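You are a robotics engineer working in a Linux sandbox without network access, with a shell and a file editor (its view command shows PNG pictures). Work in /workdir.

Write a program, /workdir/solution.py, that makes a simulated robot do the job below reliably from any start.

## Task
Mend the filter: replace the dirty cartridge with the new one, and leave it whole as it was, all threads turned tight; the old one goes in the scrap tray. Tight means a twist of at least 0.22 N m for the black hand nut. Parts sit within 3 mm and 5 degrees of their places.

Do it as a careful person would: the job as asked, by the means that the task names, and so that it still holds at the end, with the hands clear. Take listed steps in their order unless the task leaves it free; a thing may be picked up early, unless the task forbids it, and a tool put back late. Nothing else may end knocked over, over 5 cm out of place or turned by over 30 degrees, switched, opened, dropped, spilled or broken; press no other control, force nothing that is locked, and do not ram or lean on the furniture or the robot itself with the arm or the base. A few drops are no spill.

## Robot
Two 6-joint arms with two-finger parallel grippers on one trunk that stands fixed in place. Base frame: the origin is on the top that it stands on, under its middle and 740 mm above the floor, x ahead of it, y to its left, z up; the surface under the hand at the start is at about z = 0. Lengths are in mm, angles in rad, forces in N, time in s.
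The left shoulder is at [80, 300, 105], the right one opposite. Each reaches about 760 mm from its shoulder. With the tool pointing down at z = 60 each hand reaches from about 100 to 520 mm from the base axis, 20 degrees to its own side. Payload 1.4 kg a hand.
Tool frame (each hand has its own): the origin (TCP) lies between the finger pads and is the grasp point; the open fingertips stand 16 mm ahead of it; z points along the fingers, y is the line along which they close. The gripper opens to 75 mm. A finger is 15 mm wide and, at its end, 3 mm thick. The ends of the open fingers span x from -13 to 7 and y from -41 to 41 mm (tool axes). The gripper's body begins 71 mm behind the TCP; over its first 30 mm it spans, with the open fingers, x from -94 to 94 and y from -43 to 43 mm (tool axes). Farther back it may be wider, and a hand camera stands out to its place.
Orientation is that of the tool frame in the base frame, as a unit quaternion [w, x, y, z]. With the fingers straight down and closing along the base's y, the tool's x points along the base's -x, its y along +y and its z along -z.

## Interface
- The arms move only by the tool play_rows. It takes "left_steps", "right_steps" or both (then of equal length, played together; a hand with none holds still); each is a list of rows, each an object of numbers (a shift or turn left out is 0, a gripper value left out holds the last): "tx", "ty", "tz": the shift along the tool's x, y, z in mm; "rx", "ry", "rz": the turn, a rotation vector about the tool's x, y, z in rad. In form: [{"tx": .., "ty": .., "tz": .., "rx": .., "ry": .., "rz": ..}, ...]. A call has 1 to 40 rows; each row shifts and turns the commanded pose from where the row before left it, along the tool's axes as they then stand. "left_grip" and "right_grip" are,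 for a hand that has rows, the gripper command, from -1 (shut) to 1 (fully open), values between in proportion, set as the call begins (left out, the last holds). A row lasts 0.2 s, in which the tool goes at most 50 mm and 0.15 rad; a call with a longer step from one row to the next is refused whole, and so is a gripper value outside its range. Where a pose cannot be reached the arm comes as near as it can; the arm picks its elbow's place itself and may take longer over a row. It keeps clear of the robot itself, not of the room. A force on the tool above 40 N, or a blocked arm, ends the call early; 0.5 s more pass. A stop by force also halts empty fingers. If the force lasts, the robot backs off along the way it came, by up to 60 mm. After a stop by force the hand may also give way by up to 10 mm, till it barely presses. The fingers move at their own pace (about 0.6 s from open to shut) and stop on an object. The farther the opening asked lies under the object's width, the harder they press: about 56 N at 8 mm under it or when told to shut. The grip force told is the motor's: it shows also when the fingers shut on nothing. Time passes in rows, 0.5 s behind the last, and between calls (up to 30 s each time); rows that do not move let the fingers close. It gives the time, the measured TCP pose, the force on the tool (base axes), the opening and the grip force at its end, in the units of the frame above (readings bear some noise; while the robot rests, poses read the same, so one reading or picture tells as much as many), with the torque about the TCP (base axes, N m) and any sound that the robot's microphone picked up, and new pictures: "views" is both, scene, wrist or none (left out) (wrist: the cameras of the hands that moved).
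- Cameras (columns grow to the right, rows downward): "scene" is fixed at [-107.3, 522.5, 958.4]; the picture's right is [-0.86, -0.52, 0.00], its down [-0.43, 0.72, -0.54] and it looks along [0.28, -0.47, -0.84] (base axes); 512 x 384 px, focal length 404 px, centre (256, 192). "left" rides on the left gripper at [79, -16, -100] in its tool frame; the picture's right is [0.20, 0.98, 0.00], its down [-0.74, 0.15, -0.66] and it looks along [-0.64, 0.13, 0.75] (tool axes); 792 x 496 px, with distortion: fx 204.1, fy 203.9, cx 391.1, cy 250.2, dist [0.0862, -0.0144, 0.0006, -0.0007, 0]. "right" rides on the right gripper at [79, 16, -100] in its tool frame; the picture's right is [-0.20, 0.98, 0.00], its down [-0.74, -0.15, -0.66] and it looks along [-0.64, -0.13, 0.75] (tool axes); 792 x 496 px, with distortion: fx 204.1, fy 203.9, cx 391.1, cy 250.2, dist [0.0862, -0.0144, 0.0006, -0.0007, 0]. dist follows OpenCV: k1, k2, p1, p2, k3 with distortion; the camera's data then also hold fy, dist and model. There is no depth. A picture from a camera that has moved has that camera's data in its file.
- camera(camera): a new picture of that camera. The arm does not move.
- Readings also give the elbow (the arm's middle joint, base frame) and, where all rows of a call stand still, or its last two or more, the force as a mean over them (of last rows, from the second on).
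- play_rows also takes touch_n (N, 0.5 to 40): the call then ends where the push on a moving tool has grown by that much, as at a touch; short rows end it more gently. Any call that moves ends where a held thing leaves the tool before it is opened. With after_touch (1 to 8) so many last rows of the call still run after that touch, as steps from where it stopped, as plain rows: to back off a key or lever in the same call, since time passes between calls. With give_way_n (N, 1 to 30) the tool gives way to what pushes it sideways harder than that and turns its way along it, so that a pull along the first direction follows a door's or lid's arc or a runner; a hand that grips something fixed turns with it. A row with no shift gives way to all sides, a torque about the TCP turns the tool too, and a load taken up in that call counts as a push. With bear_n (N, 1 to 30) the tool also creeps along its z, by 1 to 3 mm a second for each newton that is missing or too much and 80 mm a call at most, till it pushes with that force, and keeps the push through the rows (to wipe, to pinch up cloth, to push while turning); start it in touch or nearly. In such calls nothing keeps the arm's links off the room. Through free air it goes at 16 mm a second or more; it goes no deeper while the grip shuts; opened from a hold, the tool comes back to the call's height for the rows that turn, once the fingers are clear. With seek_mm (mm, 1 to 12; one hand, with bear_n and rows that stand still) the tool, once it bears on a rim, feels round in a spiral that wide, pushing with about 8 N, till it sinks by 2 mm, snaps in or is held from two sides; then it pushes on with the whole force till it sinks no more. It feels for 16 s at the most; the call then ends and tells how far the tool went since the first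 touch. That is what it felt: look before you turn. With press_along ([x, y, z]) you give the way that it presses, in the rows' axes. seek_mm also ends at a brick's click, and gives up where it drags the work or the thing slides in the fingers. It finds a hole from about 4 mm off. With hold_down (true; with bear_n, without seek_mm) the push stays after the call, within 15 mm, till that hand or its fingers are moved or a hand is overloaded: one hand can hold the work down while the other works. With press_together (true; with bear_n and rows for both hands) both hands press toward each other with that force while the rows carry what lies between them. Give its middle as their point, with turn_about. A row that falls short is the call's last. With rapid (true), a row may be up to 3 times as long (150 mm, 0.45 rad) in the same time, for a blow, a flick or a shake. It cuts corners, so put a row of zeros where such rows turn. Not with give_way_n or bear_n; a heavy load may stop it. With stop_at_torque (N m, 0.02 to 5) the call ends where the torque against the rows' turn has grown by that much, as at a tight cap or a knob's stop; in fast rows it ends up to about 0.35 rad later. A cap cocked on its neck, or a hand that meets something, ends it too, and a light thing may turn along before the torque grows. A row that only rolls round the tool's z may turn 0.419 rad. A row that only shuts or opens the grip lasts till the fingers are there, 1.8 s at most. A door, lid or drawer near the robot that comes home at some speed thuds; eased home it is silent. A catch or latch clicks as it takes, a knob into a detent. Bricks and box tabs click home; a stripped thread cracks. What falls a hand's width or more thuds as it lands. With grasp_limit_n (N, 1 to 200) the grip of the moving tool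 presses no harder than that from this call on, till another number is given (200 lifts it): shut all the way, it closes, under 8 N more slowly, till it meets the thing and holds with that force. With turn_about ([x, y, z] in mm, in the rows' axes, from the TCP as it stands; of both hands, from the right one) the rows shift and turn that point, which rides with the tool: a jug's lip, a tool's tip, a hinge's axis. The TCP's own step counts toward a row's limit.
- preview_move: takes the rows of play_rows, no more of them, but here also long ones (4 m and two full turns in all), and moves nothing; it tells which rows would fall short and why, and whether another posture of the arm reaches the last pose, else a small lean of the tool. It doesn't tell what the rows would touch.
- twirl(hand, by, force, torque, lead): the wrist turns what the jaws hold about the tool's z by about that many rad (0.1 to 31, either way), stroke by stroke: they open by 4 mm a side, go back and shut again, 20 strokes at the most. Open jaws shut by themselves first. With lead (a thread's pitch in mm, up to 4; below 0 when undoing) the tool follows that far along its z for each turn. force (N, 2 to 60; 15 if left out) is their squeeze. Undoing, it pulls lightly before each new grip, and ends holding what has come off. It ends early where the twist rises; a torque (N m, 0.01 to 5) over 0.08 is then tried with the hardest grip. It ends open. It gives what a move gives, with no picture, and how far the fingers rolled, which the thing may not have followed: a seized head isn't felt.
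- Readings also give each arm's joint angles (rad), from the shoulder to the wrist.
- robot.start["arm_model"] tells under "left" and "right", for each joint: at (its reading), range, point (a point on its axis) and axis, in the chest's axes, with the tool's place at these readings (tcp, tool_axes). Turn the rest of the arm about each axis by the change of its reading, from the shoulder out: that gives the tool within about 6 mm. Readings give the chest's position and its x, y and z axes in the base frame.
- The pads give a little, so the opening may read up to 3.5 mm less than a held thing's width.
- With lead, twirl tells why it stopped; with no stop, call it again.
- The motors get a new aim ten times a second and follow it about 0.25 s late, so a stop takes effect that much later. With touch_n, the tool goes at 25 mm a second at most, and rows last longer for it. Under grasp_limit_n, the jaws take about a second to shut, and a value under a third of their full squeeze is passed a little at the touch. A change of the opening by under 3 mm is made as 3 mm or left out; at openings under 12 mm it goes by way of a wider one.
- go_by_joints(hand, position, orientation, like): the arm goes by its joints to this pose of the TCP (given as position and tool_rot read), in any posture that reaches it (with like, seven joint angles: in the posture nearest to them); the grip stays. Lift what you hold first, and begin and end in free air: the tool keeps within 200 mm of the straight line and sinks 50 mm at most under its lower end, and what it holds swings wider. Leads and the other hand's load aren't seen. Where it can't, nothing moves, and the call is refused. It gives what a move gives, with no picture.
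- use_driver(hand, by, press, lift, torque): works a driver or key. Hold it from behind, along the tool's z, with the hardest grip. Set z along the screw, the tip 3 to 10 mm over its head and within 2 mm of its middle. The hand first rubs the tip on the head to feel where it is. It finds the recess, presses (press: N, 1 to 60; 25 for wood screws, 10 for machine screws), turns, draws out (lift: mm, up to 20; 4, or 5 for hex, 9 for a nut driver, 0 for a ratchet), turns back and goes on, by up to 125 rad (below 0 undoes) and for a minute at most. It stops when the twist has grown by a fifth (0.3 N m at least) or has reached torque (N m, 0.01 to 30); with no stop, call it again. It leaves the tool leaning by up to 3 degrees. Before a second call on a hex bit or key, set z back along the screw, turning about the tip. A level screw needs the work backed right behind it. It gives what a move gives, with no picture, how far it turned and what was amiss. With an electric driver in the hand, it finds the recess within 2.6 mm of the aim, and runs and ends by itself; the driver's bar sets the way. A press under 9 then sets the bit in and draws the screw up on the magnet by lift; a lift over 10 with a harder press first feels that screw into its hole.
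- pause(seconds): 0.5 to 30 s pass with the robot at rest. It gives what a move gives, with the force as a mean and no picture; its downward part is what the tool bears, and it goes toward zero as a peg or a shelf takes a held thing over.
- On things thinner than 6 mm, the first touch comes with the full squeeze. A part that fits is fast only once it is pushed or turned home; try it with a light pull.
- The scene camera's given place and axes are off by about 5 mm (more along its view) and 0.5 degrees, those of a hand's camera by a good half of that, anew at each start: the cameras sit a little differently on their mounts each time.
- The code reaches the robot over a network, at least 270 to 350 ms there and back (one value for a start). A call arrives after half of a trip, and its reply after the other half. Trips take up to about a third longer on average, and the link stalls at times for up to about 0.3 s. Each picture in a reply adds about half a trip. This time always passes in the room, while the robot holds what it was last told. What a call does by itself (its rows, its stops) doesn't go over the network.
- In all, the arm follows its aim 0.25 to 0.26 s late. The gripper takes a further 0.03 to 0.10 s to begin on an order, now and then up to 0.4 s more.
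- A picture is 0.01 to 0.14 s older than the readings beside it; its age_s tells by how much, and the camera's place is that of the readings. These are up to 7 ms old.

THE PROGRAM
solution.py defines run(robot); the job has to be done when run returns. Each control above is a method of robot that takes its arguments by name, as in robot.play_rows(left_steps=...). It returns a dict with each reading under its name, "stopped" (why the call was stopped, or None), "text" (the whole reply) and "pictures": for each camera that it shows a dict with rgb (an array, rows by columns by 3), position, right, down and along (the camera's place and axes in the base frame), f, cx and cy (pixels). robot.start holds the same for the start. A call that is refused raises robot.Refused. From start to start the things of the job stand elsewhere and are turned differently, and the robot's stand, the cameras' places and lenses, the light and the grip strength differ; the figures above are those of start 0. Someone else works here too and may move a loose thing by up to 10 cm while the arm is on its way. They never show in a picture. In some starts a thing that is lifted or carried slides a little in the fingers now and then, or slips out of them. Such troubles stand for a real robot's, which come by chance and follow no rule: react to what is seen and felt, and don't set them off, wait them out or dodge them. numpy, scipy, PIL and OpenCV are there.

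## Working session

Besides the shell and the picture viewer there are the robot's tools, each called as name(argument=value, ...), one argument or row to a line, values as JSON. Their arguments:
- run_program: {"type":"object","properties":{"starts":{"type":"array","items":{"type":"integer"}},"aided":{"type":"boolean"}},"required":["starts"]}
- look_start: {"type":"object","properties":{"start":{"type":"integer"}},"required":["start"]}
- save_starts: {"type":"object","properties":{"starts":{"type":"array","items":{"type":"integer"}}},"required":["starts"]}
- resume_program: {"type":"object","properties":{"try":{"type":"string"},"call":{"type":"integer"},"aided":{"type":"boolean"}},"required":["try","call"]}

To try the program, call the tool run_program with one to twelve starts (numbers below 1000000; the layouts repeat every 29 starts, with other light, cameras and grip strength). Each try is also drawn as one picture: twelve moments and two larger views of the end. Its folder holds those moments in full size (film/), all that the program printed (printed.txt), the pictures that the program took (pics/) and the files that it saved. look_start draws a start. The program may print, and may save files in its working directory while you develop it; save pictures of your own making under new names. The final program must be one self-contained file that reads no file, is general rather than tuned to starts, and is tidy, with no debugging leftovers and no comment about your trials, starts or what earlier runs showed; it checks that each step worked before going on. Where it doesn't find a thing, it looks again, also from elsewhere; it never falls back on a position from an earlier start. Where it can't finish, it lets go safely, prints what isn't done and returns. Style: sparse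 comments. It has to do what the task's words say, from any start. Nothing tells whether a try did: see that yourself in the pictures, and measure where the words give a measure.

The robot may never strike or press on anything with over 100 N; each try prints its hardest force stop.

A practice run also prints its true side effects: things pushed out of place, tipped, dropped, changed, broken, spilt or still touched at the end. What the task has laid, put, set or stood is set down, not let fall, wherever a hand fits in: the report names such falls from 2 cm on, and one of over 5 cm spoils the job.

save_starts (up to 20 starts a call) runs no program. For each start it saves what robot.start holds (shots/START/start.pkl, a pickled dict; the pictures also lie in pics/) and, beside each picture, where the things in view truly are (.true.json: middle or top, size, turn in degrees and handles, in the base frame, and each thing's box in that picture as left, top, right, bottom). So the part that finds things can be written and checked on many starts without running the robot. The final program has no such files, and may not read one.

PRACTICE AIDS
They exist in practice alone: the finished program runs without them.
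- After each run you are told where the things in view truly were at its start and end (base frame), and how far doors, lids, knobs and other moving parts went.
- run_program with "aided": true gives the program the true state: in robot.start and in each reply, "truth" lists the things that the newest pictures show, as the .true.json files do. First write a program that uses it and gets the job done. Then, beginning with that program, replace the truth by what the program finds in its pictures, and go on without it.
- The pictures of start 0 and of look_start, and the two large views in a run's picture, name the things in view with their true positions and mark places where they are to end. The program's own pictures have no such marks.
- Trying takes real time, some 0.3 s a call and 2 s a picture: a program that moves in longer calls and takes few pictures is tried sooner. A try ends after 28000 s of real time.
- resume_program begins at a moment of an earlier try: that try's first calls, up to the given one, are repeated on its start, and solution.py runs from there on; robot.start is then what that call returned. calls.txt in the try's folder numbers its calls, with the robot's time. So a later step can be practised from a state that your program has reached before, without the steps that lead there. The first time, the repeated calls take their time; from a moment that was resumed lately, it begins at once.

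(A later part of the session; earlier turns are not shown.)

View /tmp/z.png

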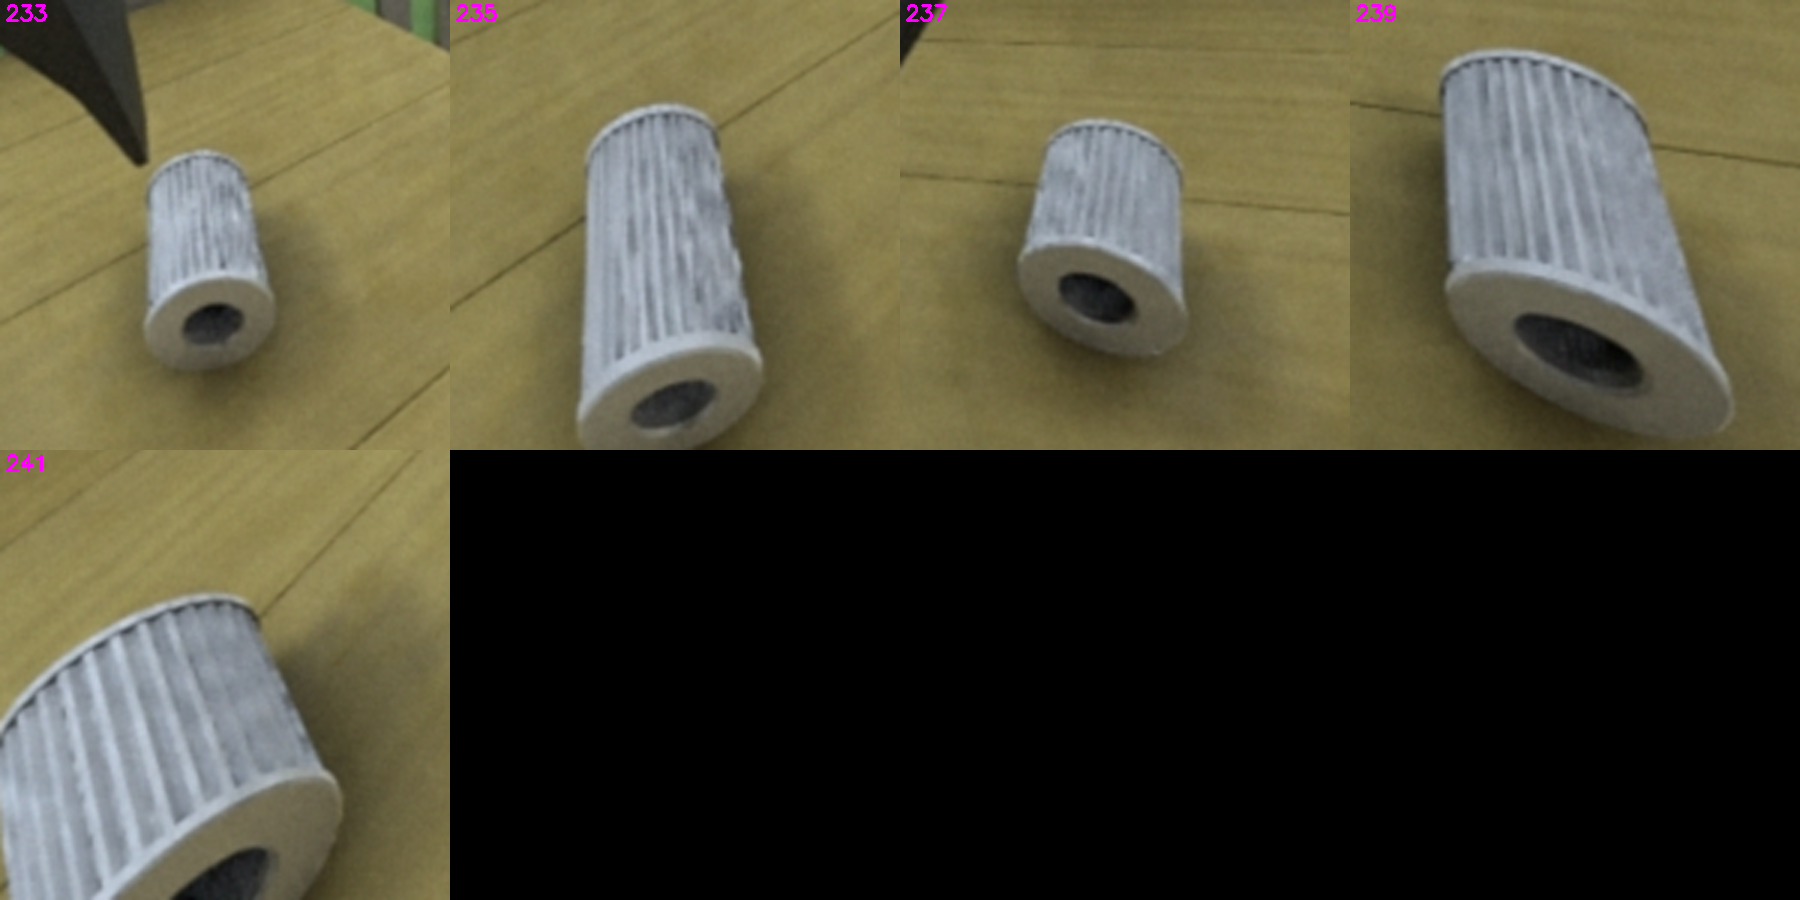

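```bash
cd /workdir; ls; ls dev; wc -l dev/sol.py; sed -n 1,420p dev/sol.py
```

```text
dev
pics
runs
shots
solution.py
start0
__pycache__
core.py
dbg.py
errm.py
errm2.py
errm3.py
errm4.py
errm5.py
ex1.py
ex2.py
ex3.py
ex4.py
ex5.py
ex6.py
ex7.py
ex8.py
fing.py
fing2.py
geo.py
harness.py
kin.py
lag.py
lib.py
mock.py
mont.py
off.py
pics.py
pv.py
sol.py
sol_015.py
t1.py
t2.py
t3.py
t4.py
t5.py
t6.py
t6b.py
t7.py
t8.py
th.py
trk.py
viz.py
wrap.py
1220 dev/sol.py
"""Mend the water filter: nut and housing off, dirty cartridge to the tray, new one on, housing and nut back."""
from collections import namedtuple

import cv2
import numpy as np
from scipy.linalg import block_diag
from scipy.ndimage import gaussian_filter1d, map_coordinates
from scipy.spatial.transform import Rotation

UP = np.array([0.0, 0.0, 1.0])
FLAT = np.array([1.0, 1.0, 0.0])
inv = np.linalg.inv
norm = np.linalg.norm
rad = np.radians


class Trouble(Exception):
    """A step did not work."""


# ---------------------------------------------------------------- geometry

def frame(shift=(0, 0, 0), turn=(0, 0, 0)):
    pose = np.eye(4)
    pose[:3, :3] = cv2.Rodrigues(np.array(turn, float))[0]
    pose[:3, 3] = shift
    return pose


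def turn_of(pose):
    return Rotation.from_matrix(pose[:3, :3]).as_rotvec()


def step(start, goal):
    """Shift and turn from start to goal, in the axes of start."""
    between = inv(start) @ goal
    return np.r_[between[:3, 3], turn_of(between)]


def gap(one, other):
    """How far two poses are apart, a degree counting as 3.5 mm."""
    return norm(step(one, other) * (1, 1, 1, 200, 200, 200))


def apply(pose, points):
    return np.asarray(points, float) @ pose[:3, :3].T + pose[:3, 3]


def spin(point, angle):
    """A turn about the vertical through point."""
    return frame(point, UP * angle) @ frame(-np.asarray(point, float))


def raised(pose, height):
    return frame(UP * height) @ pose


def aim(point, heading, tilt):
    """Tool pose with the fingers down, leaning toward heading."""
    return frame(point, UP * heading) @ frame(turn=(0, np.pi - tilt, 0))


def heading_of(pose):
    return np.arctan2(-pose[1, 0], -pose[0, 0])


def polar(radius, angle, height=0):
    return np.stack(np.broadcast_arrays(radius * np.cos(angle), radius * np.sin(angle), height), -1)


def lattice(x, y, z, spacing):
    """Points at even spacing within so far of the origin along each axis."""
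    axes = [spacing * np.arange(-(n // spacing), n // spacing + 1) for n in (x, y, z)]
    return np.stack(np.meshgrid(*axes), -1).reshape(-1, 3).astype(float)


def wrap(angle):
    return (angle + np.pi) % (2 * np.pi) - np.pi


def outline(profile, eye, spacing):
    """Points, outward normals and tangents on the silhouette of a convex turned solid."""
    corners = np.array([(0, profile[0][1]), *profile, (0, profile[-1][1])], float)
    sides = np.diff(corners, axis=0)
    lengths = norm(sides, axis=1)
    sides /= lengths[:, None]
    faces = np.c_[sides[:, 1], -sides[:, 0]]
    away, toward = max(np.hypot(*eye[:2]), 1e-6), np.arctan2(eye[1], eye[0])
    rows = []
    for j in range(1, len(corners) - 1):
        r, z = corners[j]
        a = np.linspace(0, 2 * np.pi, max(16, int(2 * np.pi * r / spacing)), endpoint=False)
        seen = [f[0] * (away * np.cos(a - toward) - r) + f[1] * (eye[2] - z) > 0 for f in faces[j - 1:j + 1]]
        rows += [(b, r, z, *(faces[j - 1] + faces[j]), 0, 0, 1) for b in a[seen[0] != seen[1]]]
        if j < len(corners) - 2:
            k = (r - faces[j, 1] * (eye[2] - z) / faces[j, 0]) / away
            if abs(k) < 1:
                rows += [(toward + s * np.arccos(k), *(corners[j] + sides[j] * t), *faces[j], *sides[j], 0)
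                         for s in (-1, 1) for t in np.arange(spacing / 2, lengths[j] - 1, spacing)]
    a, r, z, nr, nz, tr, tz, ta = np.array(rows).reshape(-1, 8).T
    return polar(r, a, z), polar(nr, a, nz), polar(tr, a, tz) + polar(ta, a + np.pi / 2)


def crosses(points, ways, profile, margin):
    """Which of the rays from points along ways pass through a turned solid."""
    r, z = np.array(profile, float).T
    ways = ways / norm(ways, axis=1)[:, None]
    path = points[:, None] + ways[:, None] * np.r_[1:30:1.5, 30:260:4][:, None]
    radius = np.interp(path[..., 2], np.r_[z[0] - margin, z, z[-1] + margin], np.r_[r[0], r, r[-1]] + margin, -1, -1)
    return (np.hypot(path[..., 0], path[..., 1]) < radius).any(1)


def clearance(pose, posts):
    """The least gap between the hand at pose and upright cylinders (x, y, radius, top)."""
    balls = apply(pose, HAND[:, :3])[:, None]
    aside = norm(balls[..., :2] - posts[:, :2], axis=-1) - posts[:, 2]
    over = balls[..., 2] - posts[:, 3]
    apart = np.where((aside > 0) & (over > 0), np.hypot(aside, over), np.maximum(aside, over))
    return (apart - HAND[:, 3:]).min()


# ---------------------------------------------------------------- the hand and the parts

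OPEN = 75.0
# the rim of an open finger in the tool frame, and balls (x, y, z, radius) that enclose the hand
FINGER = np.array([(-40, 37.5, -34), (-6.3, 37.2, 13.1), (6, 37.3, 14), (7.5, 39.4, 12.8), (8.2, 43.7, -14.8), (8.6, 54, -40)])
FINGER_ROOT = np.array([(-55, 37.5, -72), (-55, 66, -72), (10, 66, -72), (10, 37.5, -72)])
HAND = np.array([(x, s * y, z, r) for s in (-1, 1)
                 for x, y, z, r in ((79, 16, -105, 24), (-43, 20, -95, 45), (-18, 45, -50, 25), (-2, 38, 2, 11))])
# the top of the spout's pipe as (radius, degrees before its mouth, height)
SPOUT = np.array([(72, 13.5, 20), (80, 10.5, 20), (88, 8, 20), (96, 6, 20), (104, 4, 21),
                  (119, 2.5, 117), (127, 2, 124), (137, 1, 127), (147, 0.5, 126), (156, 0, 121)])
ROD_TOP = 152.0
CARRY = 168.0
PITCH = 1.25
TWIST = 0.34
# how far a fit may shift (mm) and lean (rad) a thing
FIXED = (0.5, 0.5, 0.5, 0.003, 0.003)
LOOSE = (15, 15, 1.5, 0.004, 0.004)
ON_ROD = (1, 1, 4, 0.01, 0.01)
HELD = (3, 3, 3, 0.06, 0.06)

# a convex piece of a part as a (radius, height) profile; shade is the colour cue that marks its outline
Solid = namedtuple("Solid", "profile shade", defaults=[None])
# height of the tool over a part's foot, how far it can slide down, its width there, the squeeze and the tool's leans
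Grip = namedtuple("Grip", "level slack width force tilts")


def finger(points, sign, opening):
    return (points - (0, (OPEN - opening) / 2, 0)) * (1, sign, 1)


class Thing:
    """A turned part with its origin under its middle. It stands, is held, or rides on the filter's base."""

    def __init__(self, name, home, grip, *solids):
        self.name, self.home, self.seat, self.grip, self.own = name, home, home, grip, solids
        self.height = max(s.profile[-1][1] for s in solids)
        self.radius = max(r for s in solids for r, _ in s.profile)
        self.pose = self.arm = self.taken = self.in_hand = None
        self.relayed = False
        self.floor = 0.0
        self.riders = []

    @property
    def solids(self):
        housed = max(self.riders, key=lambda rider: rider.radius, default=None)
        return [*self.own] + [Solid([(r, z + rider.seat) for r, z in s.profile],
                                    s.shade if rider is housed or rider.seat > housed.seat else None)
                              for rider in self.riders for s in rider.own]

    @property
    def place(self):
        return self.pose[:3, 3]

    @property
    def slide(self):
        """How far it has slid down in the fingers."""
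        return max(0, inv(self.in_hand)[2, 3] - self.grip.level)

    @property
    def lean(self):
        return np.arccos(-self.in_hand[2, 2])

    @property
    def well_held(self):
        return not self.relayed and self.slide < self.grip.slack / 2

    def stand(self, place):
        self.pose, self.floor, self.arm = frame(place), place[2], None

    def grasp(self, place, heading, tilt):
        """The tool's pose for taking the thing where it stands."""
        return aim(place + polar(-8 * np.tan(tilt), heading, self.grip.level), heading, tilt)

    def carried(self, place, heading):
        """The tool's pose that holds the thing upright at place, as it now lies in the fingers."""
        pose = frame(place) @ inv(self.in_hand)
        return spin(place, heading - heading_of(pose)) @ pose


def cartridge(name, shade, *more):
    return Thing(name, 30, Grip(72, 35, 55, 25, (15, 20, 25, 30, 35, 40)), Solid([(28.5, 0), (28.5, 5)], shade),
                 Solid([(27.6, 5), (27.6, 85)], shade), Solid([(28.5, 85), (28.5, 90)], shade), *more)


# ---------------------------------------------------------------- pictures

class View:
    def __init__(self, picture):
        self.picture = picture  # dbg
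        axes = np.array([picture[k] for k in ("right", "down", "along")]).T
        self.pose = frame(picture["position"], turn_of(axes))
        self.focal = np.array([picture["f"], picture.get("fy", picture["f"])])
        self.centre = np.array([picture["cx"], picture["cy"]]) - 0.5
        self.lens = picture.get("dist", np.zeros(5))
        rgb = picture["rgb"].astype(np.float32)
        self.blocked = np.zeros(rgb.shape[:2], np.uint8)
        r, g, b = rgb.transpose(2, 0, 1)
        warm = (r + g) / 2
        self.wood = (b < 0.75 * warm) & (b > 0.25 * warm) & (g > 0.72 * r) & (g < 1.1 * r) & (warm > 45)
        self.red = (r > 1.9 * g) & (r > 1.6 * b) & (r > 40)
        table = np.median(rgb[self.wood], axis=0) if self.wood.sum() > 500 else np.array([175.0, 155.0, 85.0])
        light = table[:2].mean()
        self.shades = {"pale": (b - warm * table[2] / light) / light * 2,
                       "blue": (b - r) / light,
                       "dark": -rgb.max(2) / light,
                       "finger": -warm / light}

    def project(self, points, pose=None):
        local = apply(inv(self.pose if pose is None else pose), points)
        depth = np.maximum(local[..., 2], 0.35 * norm(local, axis=-1))
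        x, y = local[..., 0] / depth, local[..., 1] / depth
        k1, k2, p1, p2 = self.lens[:4]
        rr = np.minimum(x * x + y * y, 4.5)
        gain = 1 + k1 * rr + k2 * rr * rr
        pixels = np.stack([x * gain + 2 * p1 * x * y + p2 * (rr + 2 * x * x),
                           y * gain + p1 * (rr + 2 * y * y) + 2 * p2 * x * y], -1) * self.focal + self.centre
        return np.where((depth > local[..., 2])[..., None], -99.0, pixels)

    def sample(self, image, pixels, order=1):
        return map_coordinates(image, [pixels[..., 1], pixels[..., 0]], order=order, mode="nearest")

    def shows(self, pixels):
        inside = ((pixels > 3) & (pixels < np.array(self.blocked.shape[::-1]) - 4)).all(-1)
        return inside & (self.sample(self.blocked, pixels, 0) == 0)

    def plan(self, mask, height=0):
        """A mask of the picture laid flat on the table's grid."""
        pixels = self.project(GRID + UP * height)
        return self.sample(mask, pixels, 0) & self.shows(pixels) & (norm(GRID - self.pose[:3, 3], axis=-1) < 750)

    def across(self, points, outward, along, pose=None):
        """Pixels of outline points and the unit directions out of the outline."""
        pixels = self.project(points, pose)
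        run, out = (self.project(points + 0.1 * d, pose) - pixels for d in (along, outward))
        normal = run[:, ::-1] * (1, -1) / (norm(run, axis=1)[:, None] + 1e-12)
        return pixels, normal * np.sign((normal * out).sum(1))[:, None]

    def edges(self, shade, pixels, normal, reach):
        """The strongest fall of a colour cue near each pixel, and whether there is one."""
        steps = np.arange(-reach - 1.5, reach + 1.6, 0.5)
        line = pixels[:, None] + normal[:, None] * steps[:, None]
        aside = (normal[:, ::-1] * (1, -1))[:, None]
        values = sum(self.sample(self.shades[shade], line + k * aside) for k in (-1, 0, 1)) / 3
        fall, steps = values[:, :-4] - values[:, 4:], steps[2:-2]
        best = np.clip((fall * np.exp(-0.5 * (steps / reach) ** 2)).argmax(1), 1, len(steps) - 2)
        rows = np.arange(len(pixels))
        for _ in range(2):
            best = np.clip(best + np.argmax([fall[rows, best + k] for k in (-1, 0, 1)], 0) - 1, 1, len(steps) - 2)
        before, peak, after = (fall[rows, best + k] for k in (-1, 0, 1))
        shift = steps[best] + 0.25 * (before - after) / np.minimum(before - 2 * peak + after, -1e-9)
        found = (peak > 0.05) & (peak >= before) & (peak >= after)
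        return pixels + normal * np.where(found, shift, 0)[:, None], found

    def spout_votes(self, base):
        """For each degree round the filter, how much the picture shows a gleaming pipe there."""
        angles = rad(np.arange(360)[:, None] + SPOUT[:, 1])
        lines = [self.project(base + polar(SPOUT[:, 0], angles + side / SPOUT[:, 0], SPOUT[:, 2])) for side in (-11, 0, 11)]
        one, middle, other = (self.sample(self.shades["pale"], line) for line in lines)
        seen = np.all([self.shows(line) for line in lines], 0)
        return (np.clip(middle - np.maximum(one, other) - 0.1, 0, 0.5) * seen).sum(1)


CELL = 5
GRID = np.stack(np.meshgrid(np.arange(-100, 600, CELL), np.arange(-750, 750, CELL), 0.0, indexing="ij"), -1)[:, :, 0]


# ---------------------------------------------------------------- arms

class Arm:
    JOINTS = [0, 1, 3, 4, 5, 6]

    def __init__(self, start, side):
        model = start["arm_model"][side]
        chest = frame(start["chest position"], turn_of(np.array(start["chest axes"]).T))
        self.side = side
        self.zero, self.limits = np.array(model["at"])[self.JOINTS], np.array(model["range"])[self.JOINTS]
        self.points = apply(chest, np.array(model["point"])[self.JOINTS])
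        self.axes = np.array(model["axis"])[self.JOINTS] @ chest[:3, :3].T
        self.axes /= norm(self.axes, axis=1)[:, None]
        self.tool = chest @ frame(model["tcp"], turn_of(np.array(model["tool_axes"]).T))
        self.foot = self.points[0] * FLAT
        self.outward = np.sign(self.foot[1])
        self.read(start)
        self.anchor()
        self.held = None
        self.mount = inv(self.reading) @ View(start["pictures"][side]).pose
        # six joint offsets, the shift and turn of the camera on its mount, and a shift of the whole arm
        self.errors = np.zeros(15)
        spread = np.diag(np.r_[rad([0.6, 0.6, 0.6, 4.5, 3.0, 3.0]), [2.7] * 3, rad([0.25] * 3), [3.0] * 3])
        spread[12:, :6] = -self.slopes(self.chain(self.joints))[:3] @ spread[:6, :6]
        self.doubt = spread @ spread.T

    def read(self, reply):
        def get(name):
            return np.array(reply[f"{self.side}_{name}"], float)
        self.reading = frame(get("position"), Rotation.from_quat(np.roll(get("tool_rot"), -1)).as_rotvec())
        self.joints = get("joint angles")[self.JOINTS]
        self.force, self.moment = get("contact_force"), get("moment")
        self.opening = float(get("gripper_width"))

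    def anchor(self):
        """Rows are relative, so count the next ones from where the free hand has come to rest."""
        self.ordered = self.reading

    def chain(self, joints):
        links = [np.eye(4)]
        for point, axis, angle in zip(self.points, self.axes, joints - self.zero):
            links.append(links[-1] @ frame(point, axis * angle) @ frame(-point))
        return links

    def forward(self, joints):
        return self.chain(joints)[-1] @ self.tool

    def slopes(self, links):
        axes = np.array([link[:3, :3] @ axis for link, axis in zip(links, self.axes)])
        levers = (links[-1] @ self.tool)[:3, 3] - [apply(link, point) for link, point in zip(links, self.points)]
        return np.vstack([np.cross(axes, levers).T, 200 * axes.T])

    def solve(self, pose, joints=None):
        """Motor angles that truly bring the tool to pose, and their least room to a limit."""
        if joints is None:
            joints = np.array([self.axes[0, 2] * self.bearing(pose[:3, 3]), 0.1, 1.7, 1.1, np.pi / 2, 0])
        for _ in range(30):
            links = self.chain(joints + self.errors[:6])
            tool = frame(self.errors[12:]) @ links[-1] @ self.tool
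            miss = np.r_[pose[:3, 3] - tool[:3, 3], 200 * turn_of(pose[:3, :3] @ tool[:3, :3].T)]
            if np.abs(miss).max() < 0.01:
                return joints, np.minimum(joints - self.limits[:, 0], self.limits[:, 1] - joints).min()
            slope = self.slopes(links)
            change = np.linalg.solve(slope.T @ slope + 10 * np.eye(6), slope.T @ miss)
            joints = joints + change * min(1, 0.4 / np.abs(change).max())
        return joints, -1.0

    def room(self, *poses):
        """The least room at these poses: to a joint's limit in rad, or between the hand and its own arm in dm."""
        rooms = []
        for pose in poses:
            joints, room = self.solve(pose)
            links = self.chain(joints)
            shoulder, elbow = (apply(links[k], self.points[k]) for k in (1, 2))
            bones = np.r_[np.linspace(self.foot, shoulder, 6), np.linspace(shoulder, elbow, 16)]
            hand = apply(links[-1] @ self.tool, [(79, -16 * self.outward, -105), (-18, 45, -50), (-18, -45, -50)])
            rooms += [room, *(norm(hand[:, None] - bones, axis=-1).min(1) - (67, 78, 78)) / 100]
        return min(rooms)

    def correct(self, pose, errors=None):
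        """Where the tool truly is when the motors put it at pose, in the present posture."""
        errors = self.errors if errors is None else errors
        return frame(errors[12:]) @ self.forward(self.joints + errors[:6]) @ inv(self.forward(self.joints)) @ pose

    @property
    def pose(self):
        return self.correct(self.reading)

    @property
    def goal(self):
        return self.correct(self.ordered)

    def lens_pose(self, errors):
        return frame(errors[6:9]) @ self.mount @ frame(turn=errors[9:12])

    def bearing(self, point):
        return np.arctan2(point[1] - self.foot[1], point[0] - self.foot[0])

    def distance(self, point):
        return np.hypot(point[0] - self.foot[0], point[1] - self.foot[1])

    def post(self, radius, bearing, height, tilt):
        return aim(self.foot + polar(radius, bearing, height), bearing, tilt)

    def midway(self, pose, height):
        """The same bearing and lean as pose, at a reach where the arm gets high."""
        bearing = self.bearing(pose[:3, 3])
        point = self.foot + polar(np.clip(self.distance(pose[:3, 3]), 210, 290), bearing, height)
        return spin(point, bearing - heading_of(pose)) @ frame(point - pose[:3, 3]) @ pose

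    def within_reach(self, pose, fallback):
        """Pose, or the first on the way from it to fallback that the arm can take."""
        for share in np.linspace(0, 1, 11):
            tried = pose @ frame(*np.split(step(pose, fallback) * share, 2))
            if self.room(tried) > 0.03:
                break
        return tried


class Mover:
    """Moves the arms by true poses."""

    def __init__(self, robot):
        self.robot = robot
        self.arms = [Arm(robot.start, side) for side in ("left", "right")]

    def play(self, arm, poses, **options):
        """Take the tool through poses, one row each. Returns whether it was stopped."""
        joints, orders = arm.joints, []
        for pose in poses:
            joints, room = arm.solve(pose, joints)
            if room < -0.04:
```

```bash
cd /workdir; sed -n 420,820p dev/sol.py
```

```text
            if room < -0.04:
                raise Trouble(f"the {arm.side} arm cannot reach {pose[:3, 3].round()}")
            orders.append(arm.forward(joints))
        return self.order(arm, orders, **options)

    def order(self, arm, orders, grip=None, **options):
        if grip is not None:
            options[arm.side + "_grip"] = float(np.clip(2 * grip / OPEN - 1, -1, 1))
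        stopped = False
        for first in range(0, len(orders), 40):
            way = [arm.ordered, *orders[first:first + 40]]
            rows = [dict(zip(("tx", "ty", "tz", "rx", "ry", "rz"), map(float, step(a, b)))) for a, b in zip(way, way[1:])]
            stopped = bool(self.call(arm, rows, **options)["stopped"])
            arm.ordered = way[-1]
            if stopped:
                self.call(arm, [{}] * 2)
                arm.anchor()
                break
        if arm.held and arm.opening < arm.held.grip.width - 8:
            thing, arm.held = arm.held, None
            thing.arm = None
            raise Trouble(f"the {thing.name} left the fingers")
        return stopped

    def call(self, arm, rows, **options):
        try:
            reply = self.robot.play_rows(**{arm.side + "_steps": rows}, **options)
        except self.robot.Refused as refusal:
            raise Trouble(f"a move was refused: {refusal}")
        for each in self.arms:
            each.read(reply)
            if each.held:
                each.held.pose = each.pose @ each.held.in_hand
        return reply

    def path(self, arm, start, goal, pace):
        """Eased steps from start to goal, swinging round the arm's foot."""
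        swing = wrap(arm.bearing(goal[:3, 3]) - arm.bearing(start[:3, 3]))
        near = spin(arm.foot, -swing) @ goal
        shift, turn = near[:3, 3] - start[:3, 3], turn_of(inv(start) @ near)
        length = np.hypot(norm(shift), swing * max(arm.distance(p[:3, 3]) for p in (start, goal)))
        count = int(np.ceil(max(length / pace, (norm(turn) + abs(swing)) / min(0.09, pace / 200), 1e-3)))
        even = np.arange(1, count + 1) / count
        return [spin(arm.foot, swing * t) @ frame(shift * t) @ start @ frame(turn=turn * t)
                for t in even - 0.45 * np.sin(2 * np.pi * even) / (2 * np.pi)]

    def move(self, arm, *goals, pace=25, **options):
        poses = [pose for a, b in zip((arm.goal, *goals), goals) for pose in self.path(arm, a, b, pace)]
        if self.play(arm, poses, **options):
            raise Trouble(f"the {arm.side} arm met something")
        arm.anchor()

    def feel(self, arm, goal, force=7, pace=5):
        """Go toward goal till something is truly in the way. Returns how far short of goal that is."""
        short = np.inf
        for _ in range(5):
            if not self.play(arm, self.path(arm, arm.goal, goal, pace), touch_n=force):
                arm.anchor()
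                return 0
            before, short = short, norm(step(arm.pose, goal)[:3])
            if short > before - 1.5:
                break
        return short

    def settle(self, arm, goal, within=1.0, lean=0.5, tries=3):
        """Nudge the tool past its joints' friction and sag till it rests at goal."""
        arm.anchor()
        if gap(arm.pose, goal) > 5:
            self.move(arm, goal, pace=8)
        for _ in range(tries):
            miss = step(arm.pose, goal)
            if norm(miss[:3]) < within and norm(miss[3:]) < rad(lean):
                break
            self.order(arm, [arm.ordered @ frame(*np.split(np.clip(0.8 * miss, -5, 5), 2))] * 2)
            arm.anchor()

    def grip(self, arm, opening, **options):
        self.order(arm, [arm.ordered] * 2, opening, **options)

    def cruising(self, arm):
        """The tool's height at which it, and what it holds, passes over everything."""
        return CARRY + arm.pose[2, 3] - arm.held.place[2] if arm.held else 200

    def aloft(self, arm, pose):
        return arm.within_reach(raised(pose, max(0, self.cruising(arm) - pose[2, 3])), pose)

    def travel(self, arm, goal, **options):
        way = [self.aloft(arm, arm.goal), self.aloft(arm, goal), goal]
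        if norm(step(*way[:2])[:3]) > 110:
            way[1:1] = [arm.midway(pose, self.cruising(arm)) for pose in way[:2]]
        self.move(arm, *way, pace=18 if arm.held else 28, **options)


# ---------------------------------------------------------------- sight

class Watcher(Mover):
    """Keeps track of the things; every look also refines how far the arm's readings are off."""

    def __init__(self, robot):
        super().__init__(robot)
        self.base = Thing("filter", 0, None, Solid([(62, 0), (64.8, 5), (64.8, 20.9), (61.2, 29.1)], "pale"),
                          Solid([(48, 29.1), (47.5, 38.5)]), Solid([(4, 38.5), (4, ROD_TOP)]))
        self.housing = Thing("housing", 30, Grip(119, 12, 40.6, 45, (30, 35, 40)), Solid([(41.5, 0), (41.5, 92.4)]),
                             Solid([(42, 92.5), (42, 95.4), (38.2, 99.6)], "blue"), Solid([(20.3, 99.6), (20.3, 114)], "blue"),
                             Solid([(4.6, 114), (4.6, 114.01)], "dark"))
        self.nut = Thing("nut", 144, Grip(20, 12, 34.5, 30, (18, 22, 26)), Solid([(10, 0), (10, 4.9)]),
                         Solid([(17.1, 4.9), (17.1, 17)], "dark"))
        self.new = cartridge("new cartridge", "pale", Solid([(13, 90), (13, 90.01)], "dark"))
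        self.old = cartridge("dirty cartridge", "dark")
        self.base.riders = [self.old, self.housing, self.nut]
        self.things = [self.base, self.housing, self.nut, self.new, self.old]
        # both arms' errors and the place of the filter, with their covariance
        self.state = np.zeros(32)
        self.doubt = block_diag(*(arm.doubt for arm in self.arms), np.eye(2))
        self.spout = np.zeros(360)
        self.bare = np.zeros(GRID.shape[:2], bool)
        self.tray = None

    def picture(self, arm):
        view = View(self.call(arm, [{}], views="wrist")["pictures"][arm.side])
        view.hand = view.pose @ inv(arm.mount)
        lens = arm.lens_pose(arm.errors)
        for sign in (-1, 1):
            pixels = view.project(finger(np.r_[FINGER, FINGER_ROOT], sign, arm.opening), lens)
            cv2.fillConvexPoly(view.blocked, cv2.convexHull(pixels.round().astype(np.int32)), 1)
        view.blocked[335:, 200:585] = 1
        view.blocked = cv2.dilate(view.blocked, np.ones((7, 7)))
        view.pose = arm.correct(view.hand) @ lens
        return view

    def contours(self, view, thing, pose, spacing=3.0, camera=None):
        """(shade, points, outward, along) for each stretch of a thing's outline that should show."""
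        camera = view.pose if camera is None else camera
        eye = apply(inv(pose), camera[:3, 3])
        spacing *= max(0.5, norm(eye - UP * thing.height / 2) / view.focal[0])
        solids, found = thing.solids, []
        others = [(inv(other.pose) @ pose, s, 1.5) for other in self.things
                  if other is not thing and other.pose is not None for s in other.solids]
        for solid in solids:
            if not solid.shade:
                continue
            points, outward, along = outline(solid.profile, eye, spacing)
            keep = view.shows(view.project(apply(pose, points), camera))
            for link, rival, margin in [(np.eye(4), s, 0) for s in solids if s is not solid] + others:
                if keep.any():
                    there = apply(link, points[keep])
                    ways = apply(link, eye) - there
                    lost = crosses(there, ways, rival.profile, margin)
                    if rival.shade == solid.shade:
                        lost |= crosses(there, -ways, rival.profile, margin)
                    keep[keep] = ~lost
            if keep.any():
                found.append((solid.shade, points[keep], outward[keep], along[keep]))
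        return found

    def finger_contours(self, arm):
        along = np.diff(FINGER, axis=0)
        steps = [(j, t) for j, n in enumerate((14, 4, 2, 8, 10)) for t in (np.arange(n) + 0.5) / n]
        points = np.array([FINGER[j] + along[j] * t for j, t in steps])
        outward = np.array([((0, -1, 0), (0, -1, 1), (0, 0, 1), (0, 1, 0.2), (0, 1, 0.2))[j] for j, _ in steps])
        along = np.array([along[j] / norm(along[j]) for j, _ in steps])
        return [("finger", finger(points, s, arm.opening) - (0, arm.outward / 2, 0), outward * (1, s, 1), along * (1, s, 1))
                for s in (-1, 1)]

    def search(self, view, thing, poses, shifts):
        """Which of the poses, moved by one of the shifts, fits the thing's outline to the picture best: (score, pose)."""
        blurred = {shade: cv2.GaussianBlur(image, (0, 0), 1.2) for shade, image in view.shades.items()}
        best = (0.0, poses[0])
        for pose in poses:
            votes = []
            for shade, points, outward, along in self.contours(view, thing, pose, 5 if view.focal[0] < 300 else 2.5):
                normal = view.across(points, outward, along, inv(pose) @ view.pose)[1]
                pixels = view.project(apply(pose, points) + shifts[:, None])
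                fall = view.sample(blurred[shade], pixels - 2 * normal) - view.sample(blurred[shade], pixels + 2 * normal)
                votes.append(np.tanh(fall / 0.2) * view.shows(pixels))
            if votes:
                scores = np.hstack(votes).sum(1) / (sum(v.shape[1] for v in votes) + 8)
                best = max(best, (scores.max(), frame(shifts[scores.argmax()]) @ pose), key=lambda b: b[0])
        return best

    def scan(self, view, thing, centre, radius):
        """Search for an upright thing within radius of centre."""
        tiles = lattice(radius + 18, radius + 18, 0, 36)
        poses = [frame(centre + tile) for tile in tiles[norm(tiles, axis=1) <= radius + 18]]
        return self.search(view, thing, poses, lattice(18, 18, 0, 3))

    def adjust(self, arm, view, thing, spread, reaches=(8, 5, 2.5), blob=None):
        """Fit a thing's outline (or the fingers') in a hand's picture. Returns whether it matched."""
        own = np.arange(15) + 15 * self.arms.index(arm)
        prior = np.r_[self.state, np.zeros(5)]
        weight = inv(block_diag(self.doubt, np.diag(np.square(spread))))

        def poses(x):
            hand, change = arm.correct(view.hand, x[own]), frame(x[32:35], (*x[35:], 0))
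            if thing is None:
                pose = hand
            elif thing.arm:
                pivot = frame(UP * min(thing.grip.level - 8, thing.height - 5))
                pose = hand @ thing.in_hand @ pivot @ change @ inv(pivot)
            else:
                pose = frame((*(x[30:32] if thing is self.base else thing.place[:2]), thing.floor)) @ change
            return hand @ arm.lens_pose(x[own]), pose, hand

        def misses(x):
            camera, pose, _ = poses(x)
            return ((view.project(points, inv(pose) @ camera) - targets) * normals).sum(1)

        x = prior.copy()
        for reach in reaches:
            camera, pose, _ = poses(x)
            parts = []
            for shade, *contour in self.contours(view, thing, pose, camera=camera) if thing else self.finger_contours(arm):
                pixels, normal = view.across(*contour, inv(pose) @ camera)
                if reach:
                    pixels, found = view.edges(shade, pixels, normal, reach)
                else:
                    pixels, found = blob[(normal @ blob.T).argmax(1)], np.full(len(pixels), shade == "blue")
                parts.append((contour[0][found], pixels[found], normal[found], found))
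            if sum(len(part[0]) for part in parts) < 15:
                self.debug(view, thing, np.zeros((1, 2)), np.zeros(1), 0, 0, pose)  # dbg
                return False
            points, targets, normals, found = (np.concatenate(column) for column in zip(*parts))
            noise = max(0.3, (reach or 8) / 8) * np.sqrt(max(1, len(points) / 20))
            for _ in range(4):
                miss, slope = misses(x), np.zeros((len(points), 37))
                for k in np.r_[own, 30:37]:
                    slope[:, k] = (misses(x + 1e-4 * np.eye(37)[k]) - miss) / 1e-4
                trust = 1 / (1 + (miss / max(0.5, (reach or 8) / 4, np.median(np.abs(miss)))) ** 2) / noise ** 2
                certainty = weight + slope.T @ (slope * trust[:, None])
                x = x - np.linalg.solve(certainty, weight @ (x - prior) + slope.T @ (trust * miss))
        self.debug(view, thing, targets, misses(x), (np.abs(misses(x)) < 0.9).sum() / len(found), (x - prior) @ weight @ (x - prior), poses(x)[1])  # dbg
        if (np.abs(misses(x)) < 0.9).sum() < 0.55 * len(found) or (x - prior) @ weight @ (x - prior) > 60:
            return False
        view.pose, pose, hand = poses(x)
        self.state, self.doubt = x[:32], inv(certainty)[:32, :32]
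        arm.errors = self.state[own]
        if thing:
            thing.pose = pose
            if thing.arm:
                thing.in_hand = inv(hand) @ pose
        return True

    def suppose(self, thing, place):
        thing.stand(place)
        if thing is self.base:
            self.state[30:] = place[:2]
            self.doubt = block_diag(self.doubt[:30, :30], 12 ** 2 * np.eye(2))
            self.spout *= 0.1

    def lock_on(self, arm, view):
        """First sight of the filter, when the arm may still be centimetres off: start from its blue cap."""
        count, labels, stats, middles = cv2.connectedComponentsWithStats((view.shades["blue"] > 0.22).astype(np.uint8))
        offs = norm(middles - view.project(self.base.place + UP * 125), axis=1)
        for k in sorted((k for k in range(1, count) if stats[k, 4] > 400 and offs[k] < 160), key=lambda k: offs[k]):
            blob = cv2.convexHull(np.argwhere(labels == k)[:, ::-1].astype(np.float32))[:, 0]
            if self.adjust(arm, view, self.base, FIXED, (0, 0, 0, 5, 14, 9, 5, 2.5, 2.5), blob):
                return True
        return False

    def pick_out(self, arm, view, thing, centre, radius):
        """Search a picture for a thing that stands within radius of centre."""
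        score, pose = self.scan(view, thing, centre, radius)
        print("search", thing.name, round(score, 2), pose[:3, 3].round())  # dbg
        if score < 0.45:
            return False
        before = thing.pose, thing.floor, self.state.copy(), self.doubt
        self.suppose(thing, pose[:3, 3])
        if self.adjust(arm, view, thing, FIXED if thing is self.base else LOOSE):
            return True
        thing.pose, thing.floor, self.state, self.doubt = before
        return False

    def sight(self, arm, thing, view=None):
        """Look at a standing thing, and follow it if it has been moved."""
        view = view or self.picture(arm)
        spread = FIXED if thing is self.base else LOOSE
        seen = self.adjust(arm, view, thing, spread) or self.adjust(arm, view, thing, spread, (16, 10, 5, 2.5))
        seen = seen or self.pick_out(arm, view, thing, thing.place * FLAT + UP * thing.floor, 130)
        if seen and thing is self.base:
            self.spout += view.spout_votes(thing.place)
        return seen

    def check_hold(self, arm, view=None):
        """See how the held thing now lies in the fingers. If it can't be made out, reckon with the worst."""
        view = view or self.picture(arm)
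        thing, hand = arm.held, arm.correct(view.hand)
        poses = [hand @ frame(turn=(0, swing, 0)) @ thing.taken @ frame(-UP * drop)
                 for swing in rad(np.arange(-24, 25, 4)) for drop in range(0, thing.grip.slack, 8)]
        stays = self.search(view, thing, [hand @ thing.in_hand], lattice(1, 1, 1, 1))[0]
        score, pose = self.search(view, thing, poses, lattice(8, 0, 4, 2) @ hand[:3, :3].T)
        print("hold", round(stays, 2), round(score, 2), step(hand @ thing.in_hand, pose).round(2))  # dbg
        guesses = [thing.in_hand, inv(hand) @ pose]
        for thing.in_hand in guesses[::-1] if score > stays + 0.1 else guesses:
            if self.adjust(arm, view, thing, HELD, (6, 4, 2.5)):
                return True
        thing.in_hand = thing.taken @ frame(-UP * thing.grip.slack)
        thing.pose = hand @ thing.in_hand
        return False

    def level_on_rod(self, arm, thing, guess):
        """The height of the foot of a part on the filter's rod, or None if it isn't seen there."""
        riders, pose, view = self.base.riders, thing.pose, self.picture(arm)
        self.base.riders = [rider for rider in riders if rider is not thing]
        thing.stand(self.base.place * FLAT + UP * guess)
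        self.sight(arm, self.base, view)
        thing.stand(self.base.place * FLAT + UP * guess)
        level = thing.place[2] - self.base.place[2] if self.adjust(arm, view, thing, ON_ROD) else None
        self.base.riders, thing.pose = riders, pose
        return level

    def see_tray(self, view):
        count, labels = cv2.connectedComponents(cv2.dilate(view.plan(view.red, 15).astype(np.uint8), np.ones((3, 3))))
        for k in range(1, count):
            middle, sides, _ = cv2.minAreaRect(GRID[labels == k][:, :2].astype(np.float32))
            if 125 < min(sides) < 190 and 155 < max(sides) < 220:
                print("tray", np.round(middle), np.round(sides))  # dbg
                self.tray = np.array([*middle, 4.0])
                return True
        return False

    def posts(self, apart=()):
        """What stands in a hand's way, as (x, y, radius, top)."""
        posts = [(-10, 0, 50, 130), (-60, 0, 40, 1000)] + [(*arm.foot[:2], 45, 10) for arm in self.arms]
        for thing in self.things:
            if thing not in apart and thing.pose is not None and not thing.arm:
                posts += [(*thing.place[:2], max(r for r, _ in s.profile), thing.floor + s.profile[-1][1]) for s in thing.solids]
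        votes = gaussian_filter1d(self.spout, 2, mode="wrap")
        for angle in rad(np.flatnonzero(votes >= 0.75 * votes.max())):
            posts += [(*(self.base.place + polar(radius, angle))[:2], 14, 130) for radius in (112, 137, 160)]
        if self.tray is not None:
            posts.append((*self.tray[:2], 105, 30))
        return np.array(posts, float)


# ---------------------------------------------------------------- the job

class Job(Watcher):
    def __init__(self, robot):
        super().__init__(robot)
        self.busy = None
        self.steps = [(self.nut, self.put_aside, "take off the nut"),
                      (self.housing, self.put_aside, "take off the housing"),
                      (self.old, self.put_in_tray, "put the dirty cartridge in the tray"),
                      (self.new, self.put_on_base, "fit the new cartridge"),
                      (self.housing, self.put_on_base, "put the housing back"),
                      (self.nut, self.screw_on, "tighten the nut")]

    def mend(self):
        self.survey()
        while self.steps:
            self.mark()  # dbg
            self.transfer(*self.steps[0][:2])
            del self.steps[0]

    def transfer(self, thing, put):
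        for _ in range(8):
            try:
                if not thing.arm:
                    self.take(thing, put)
                way = put if thing.well_held else self.put_aside
                way(thing.arm, thing)
                if way == put:
                    return
            except Trouble as trouble:
                print(f"Setback with the {thing.name}: {trouble}")
                self.recover(thing)
        raise Trouble(f"there were too many setbacks with the {thing.name}")

    def recover(self, thing):
        arm = self.busy
        if not arm.held:
            self.grip(arm, OPEN)
        self.move(arm, self.aloft(arm, arm.goal), pace=8)
        if thing.arm or thing in self.base.riders:
            return
        if thing.pose is not None and self.near_rod(thing, thing.place):
            level = self.level_on_rod(arm, thing, ROD_TOP if thing is self.nut else thing.home + 2)
            if level is not None:
                return self.mount(thing, level)
        self.find(thing)

    def near_rod(self, thing, place):
        return norm((place - self.base.place)[:2]) < thing.radius + 20

    def mount(self, thing, level):
        if thing.arm:
            thing.arm.held = None
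        thing.seat, thing.arm, thing.pose = level, None, None
        self.base.riders.append(thing)

    def use(self, arm):
        if self.busy not in (None, arm):
            self.park(self.busy)
        self.busy = arm

    def park(self, arm):
        self.travel(arm, arm.post(220, 0.55 * arm.outward, 215, rad(25)))

    def withdraw(self):
        """Set down whatever is still held and take the hands clear."""
        for arm in self.arms:
```

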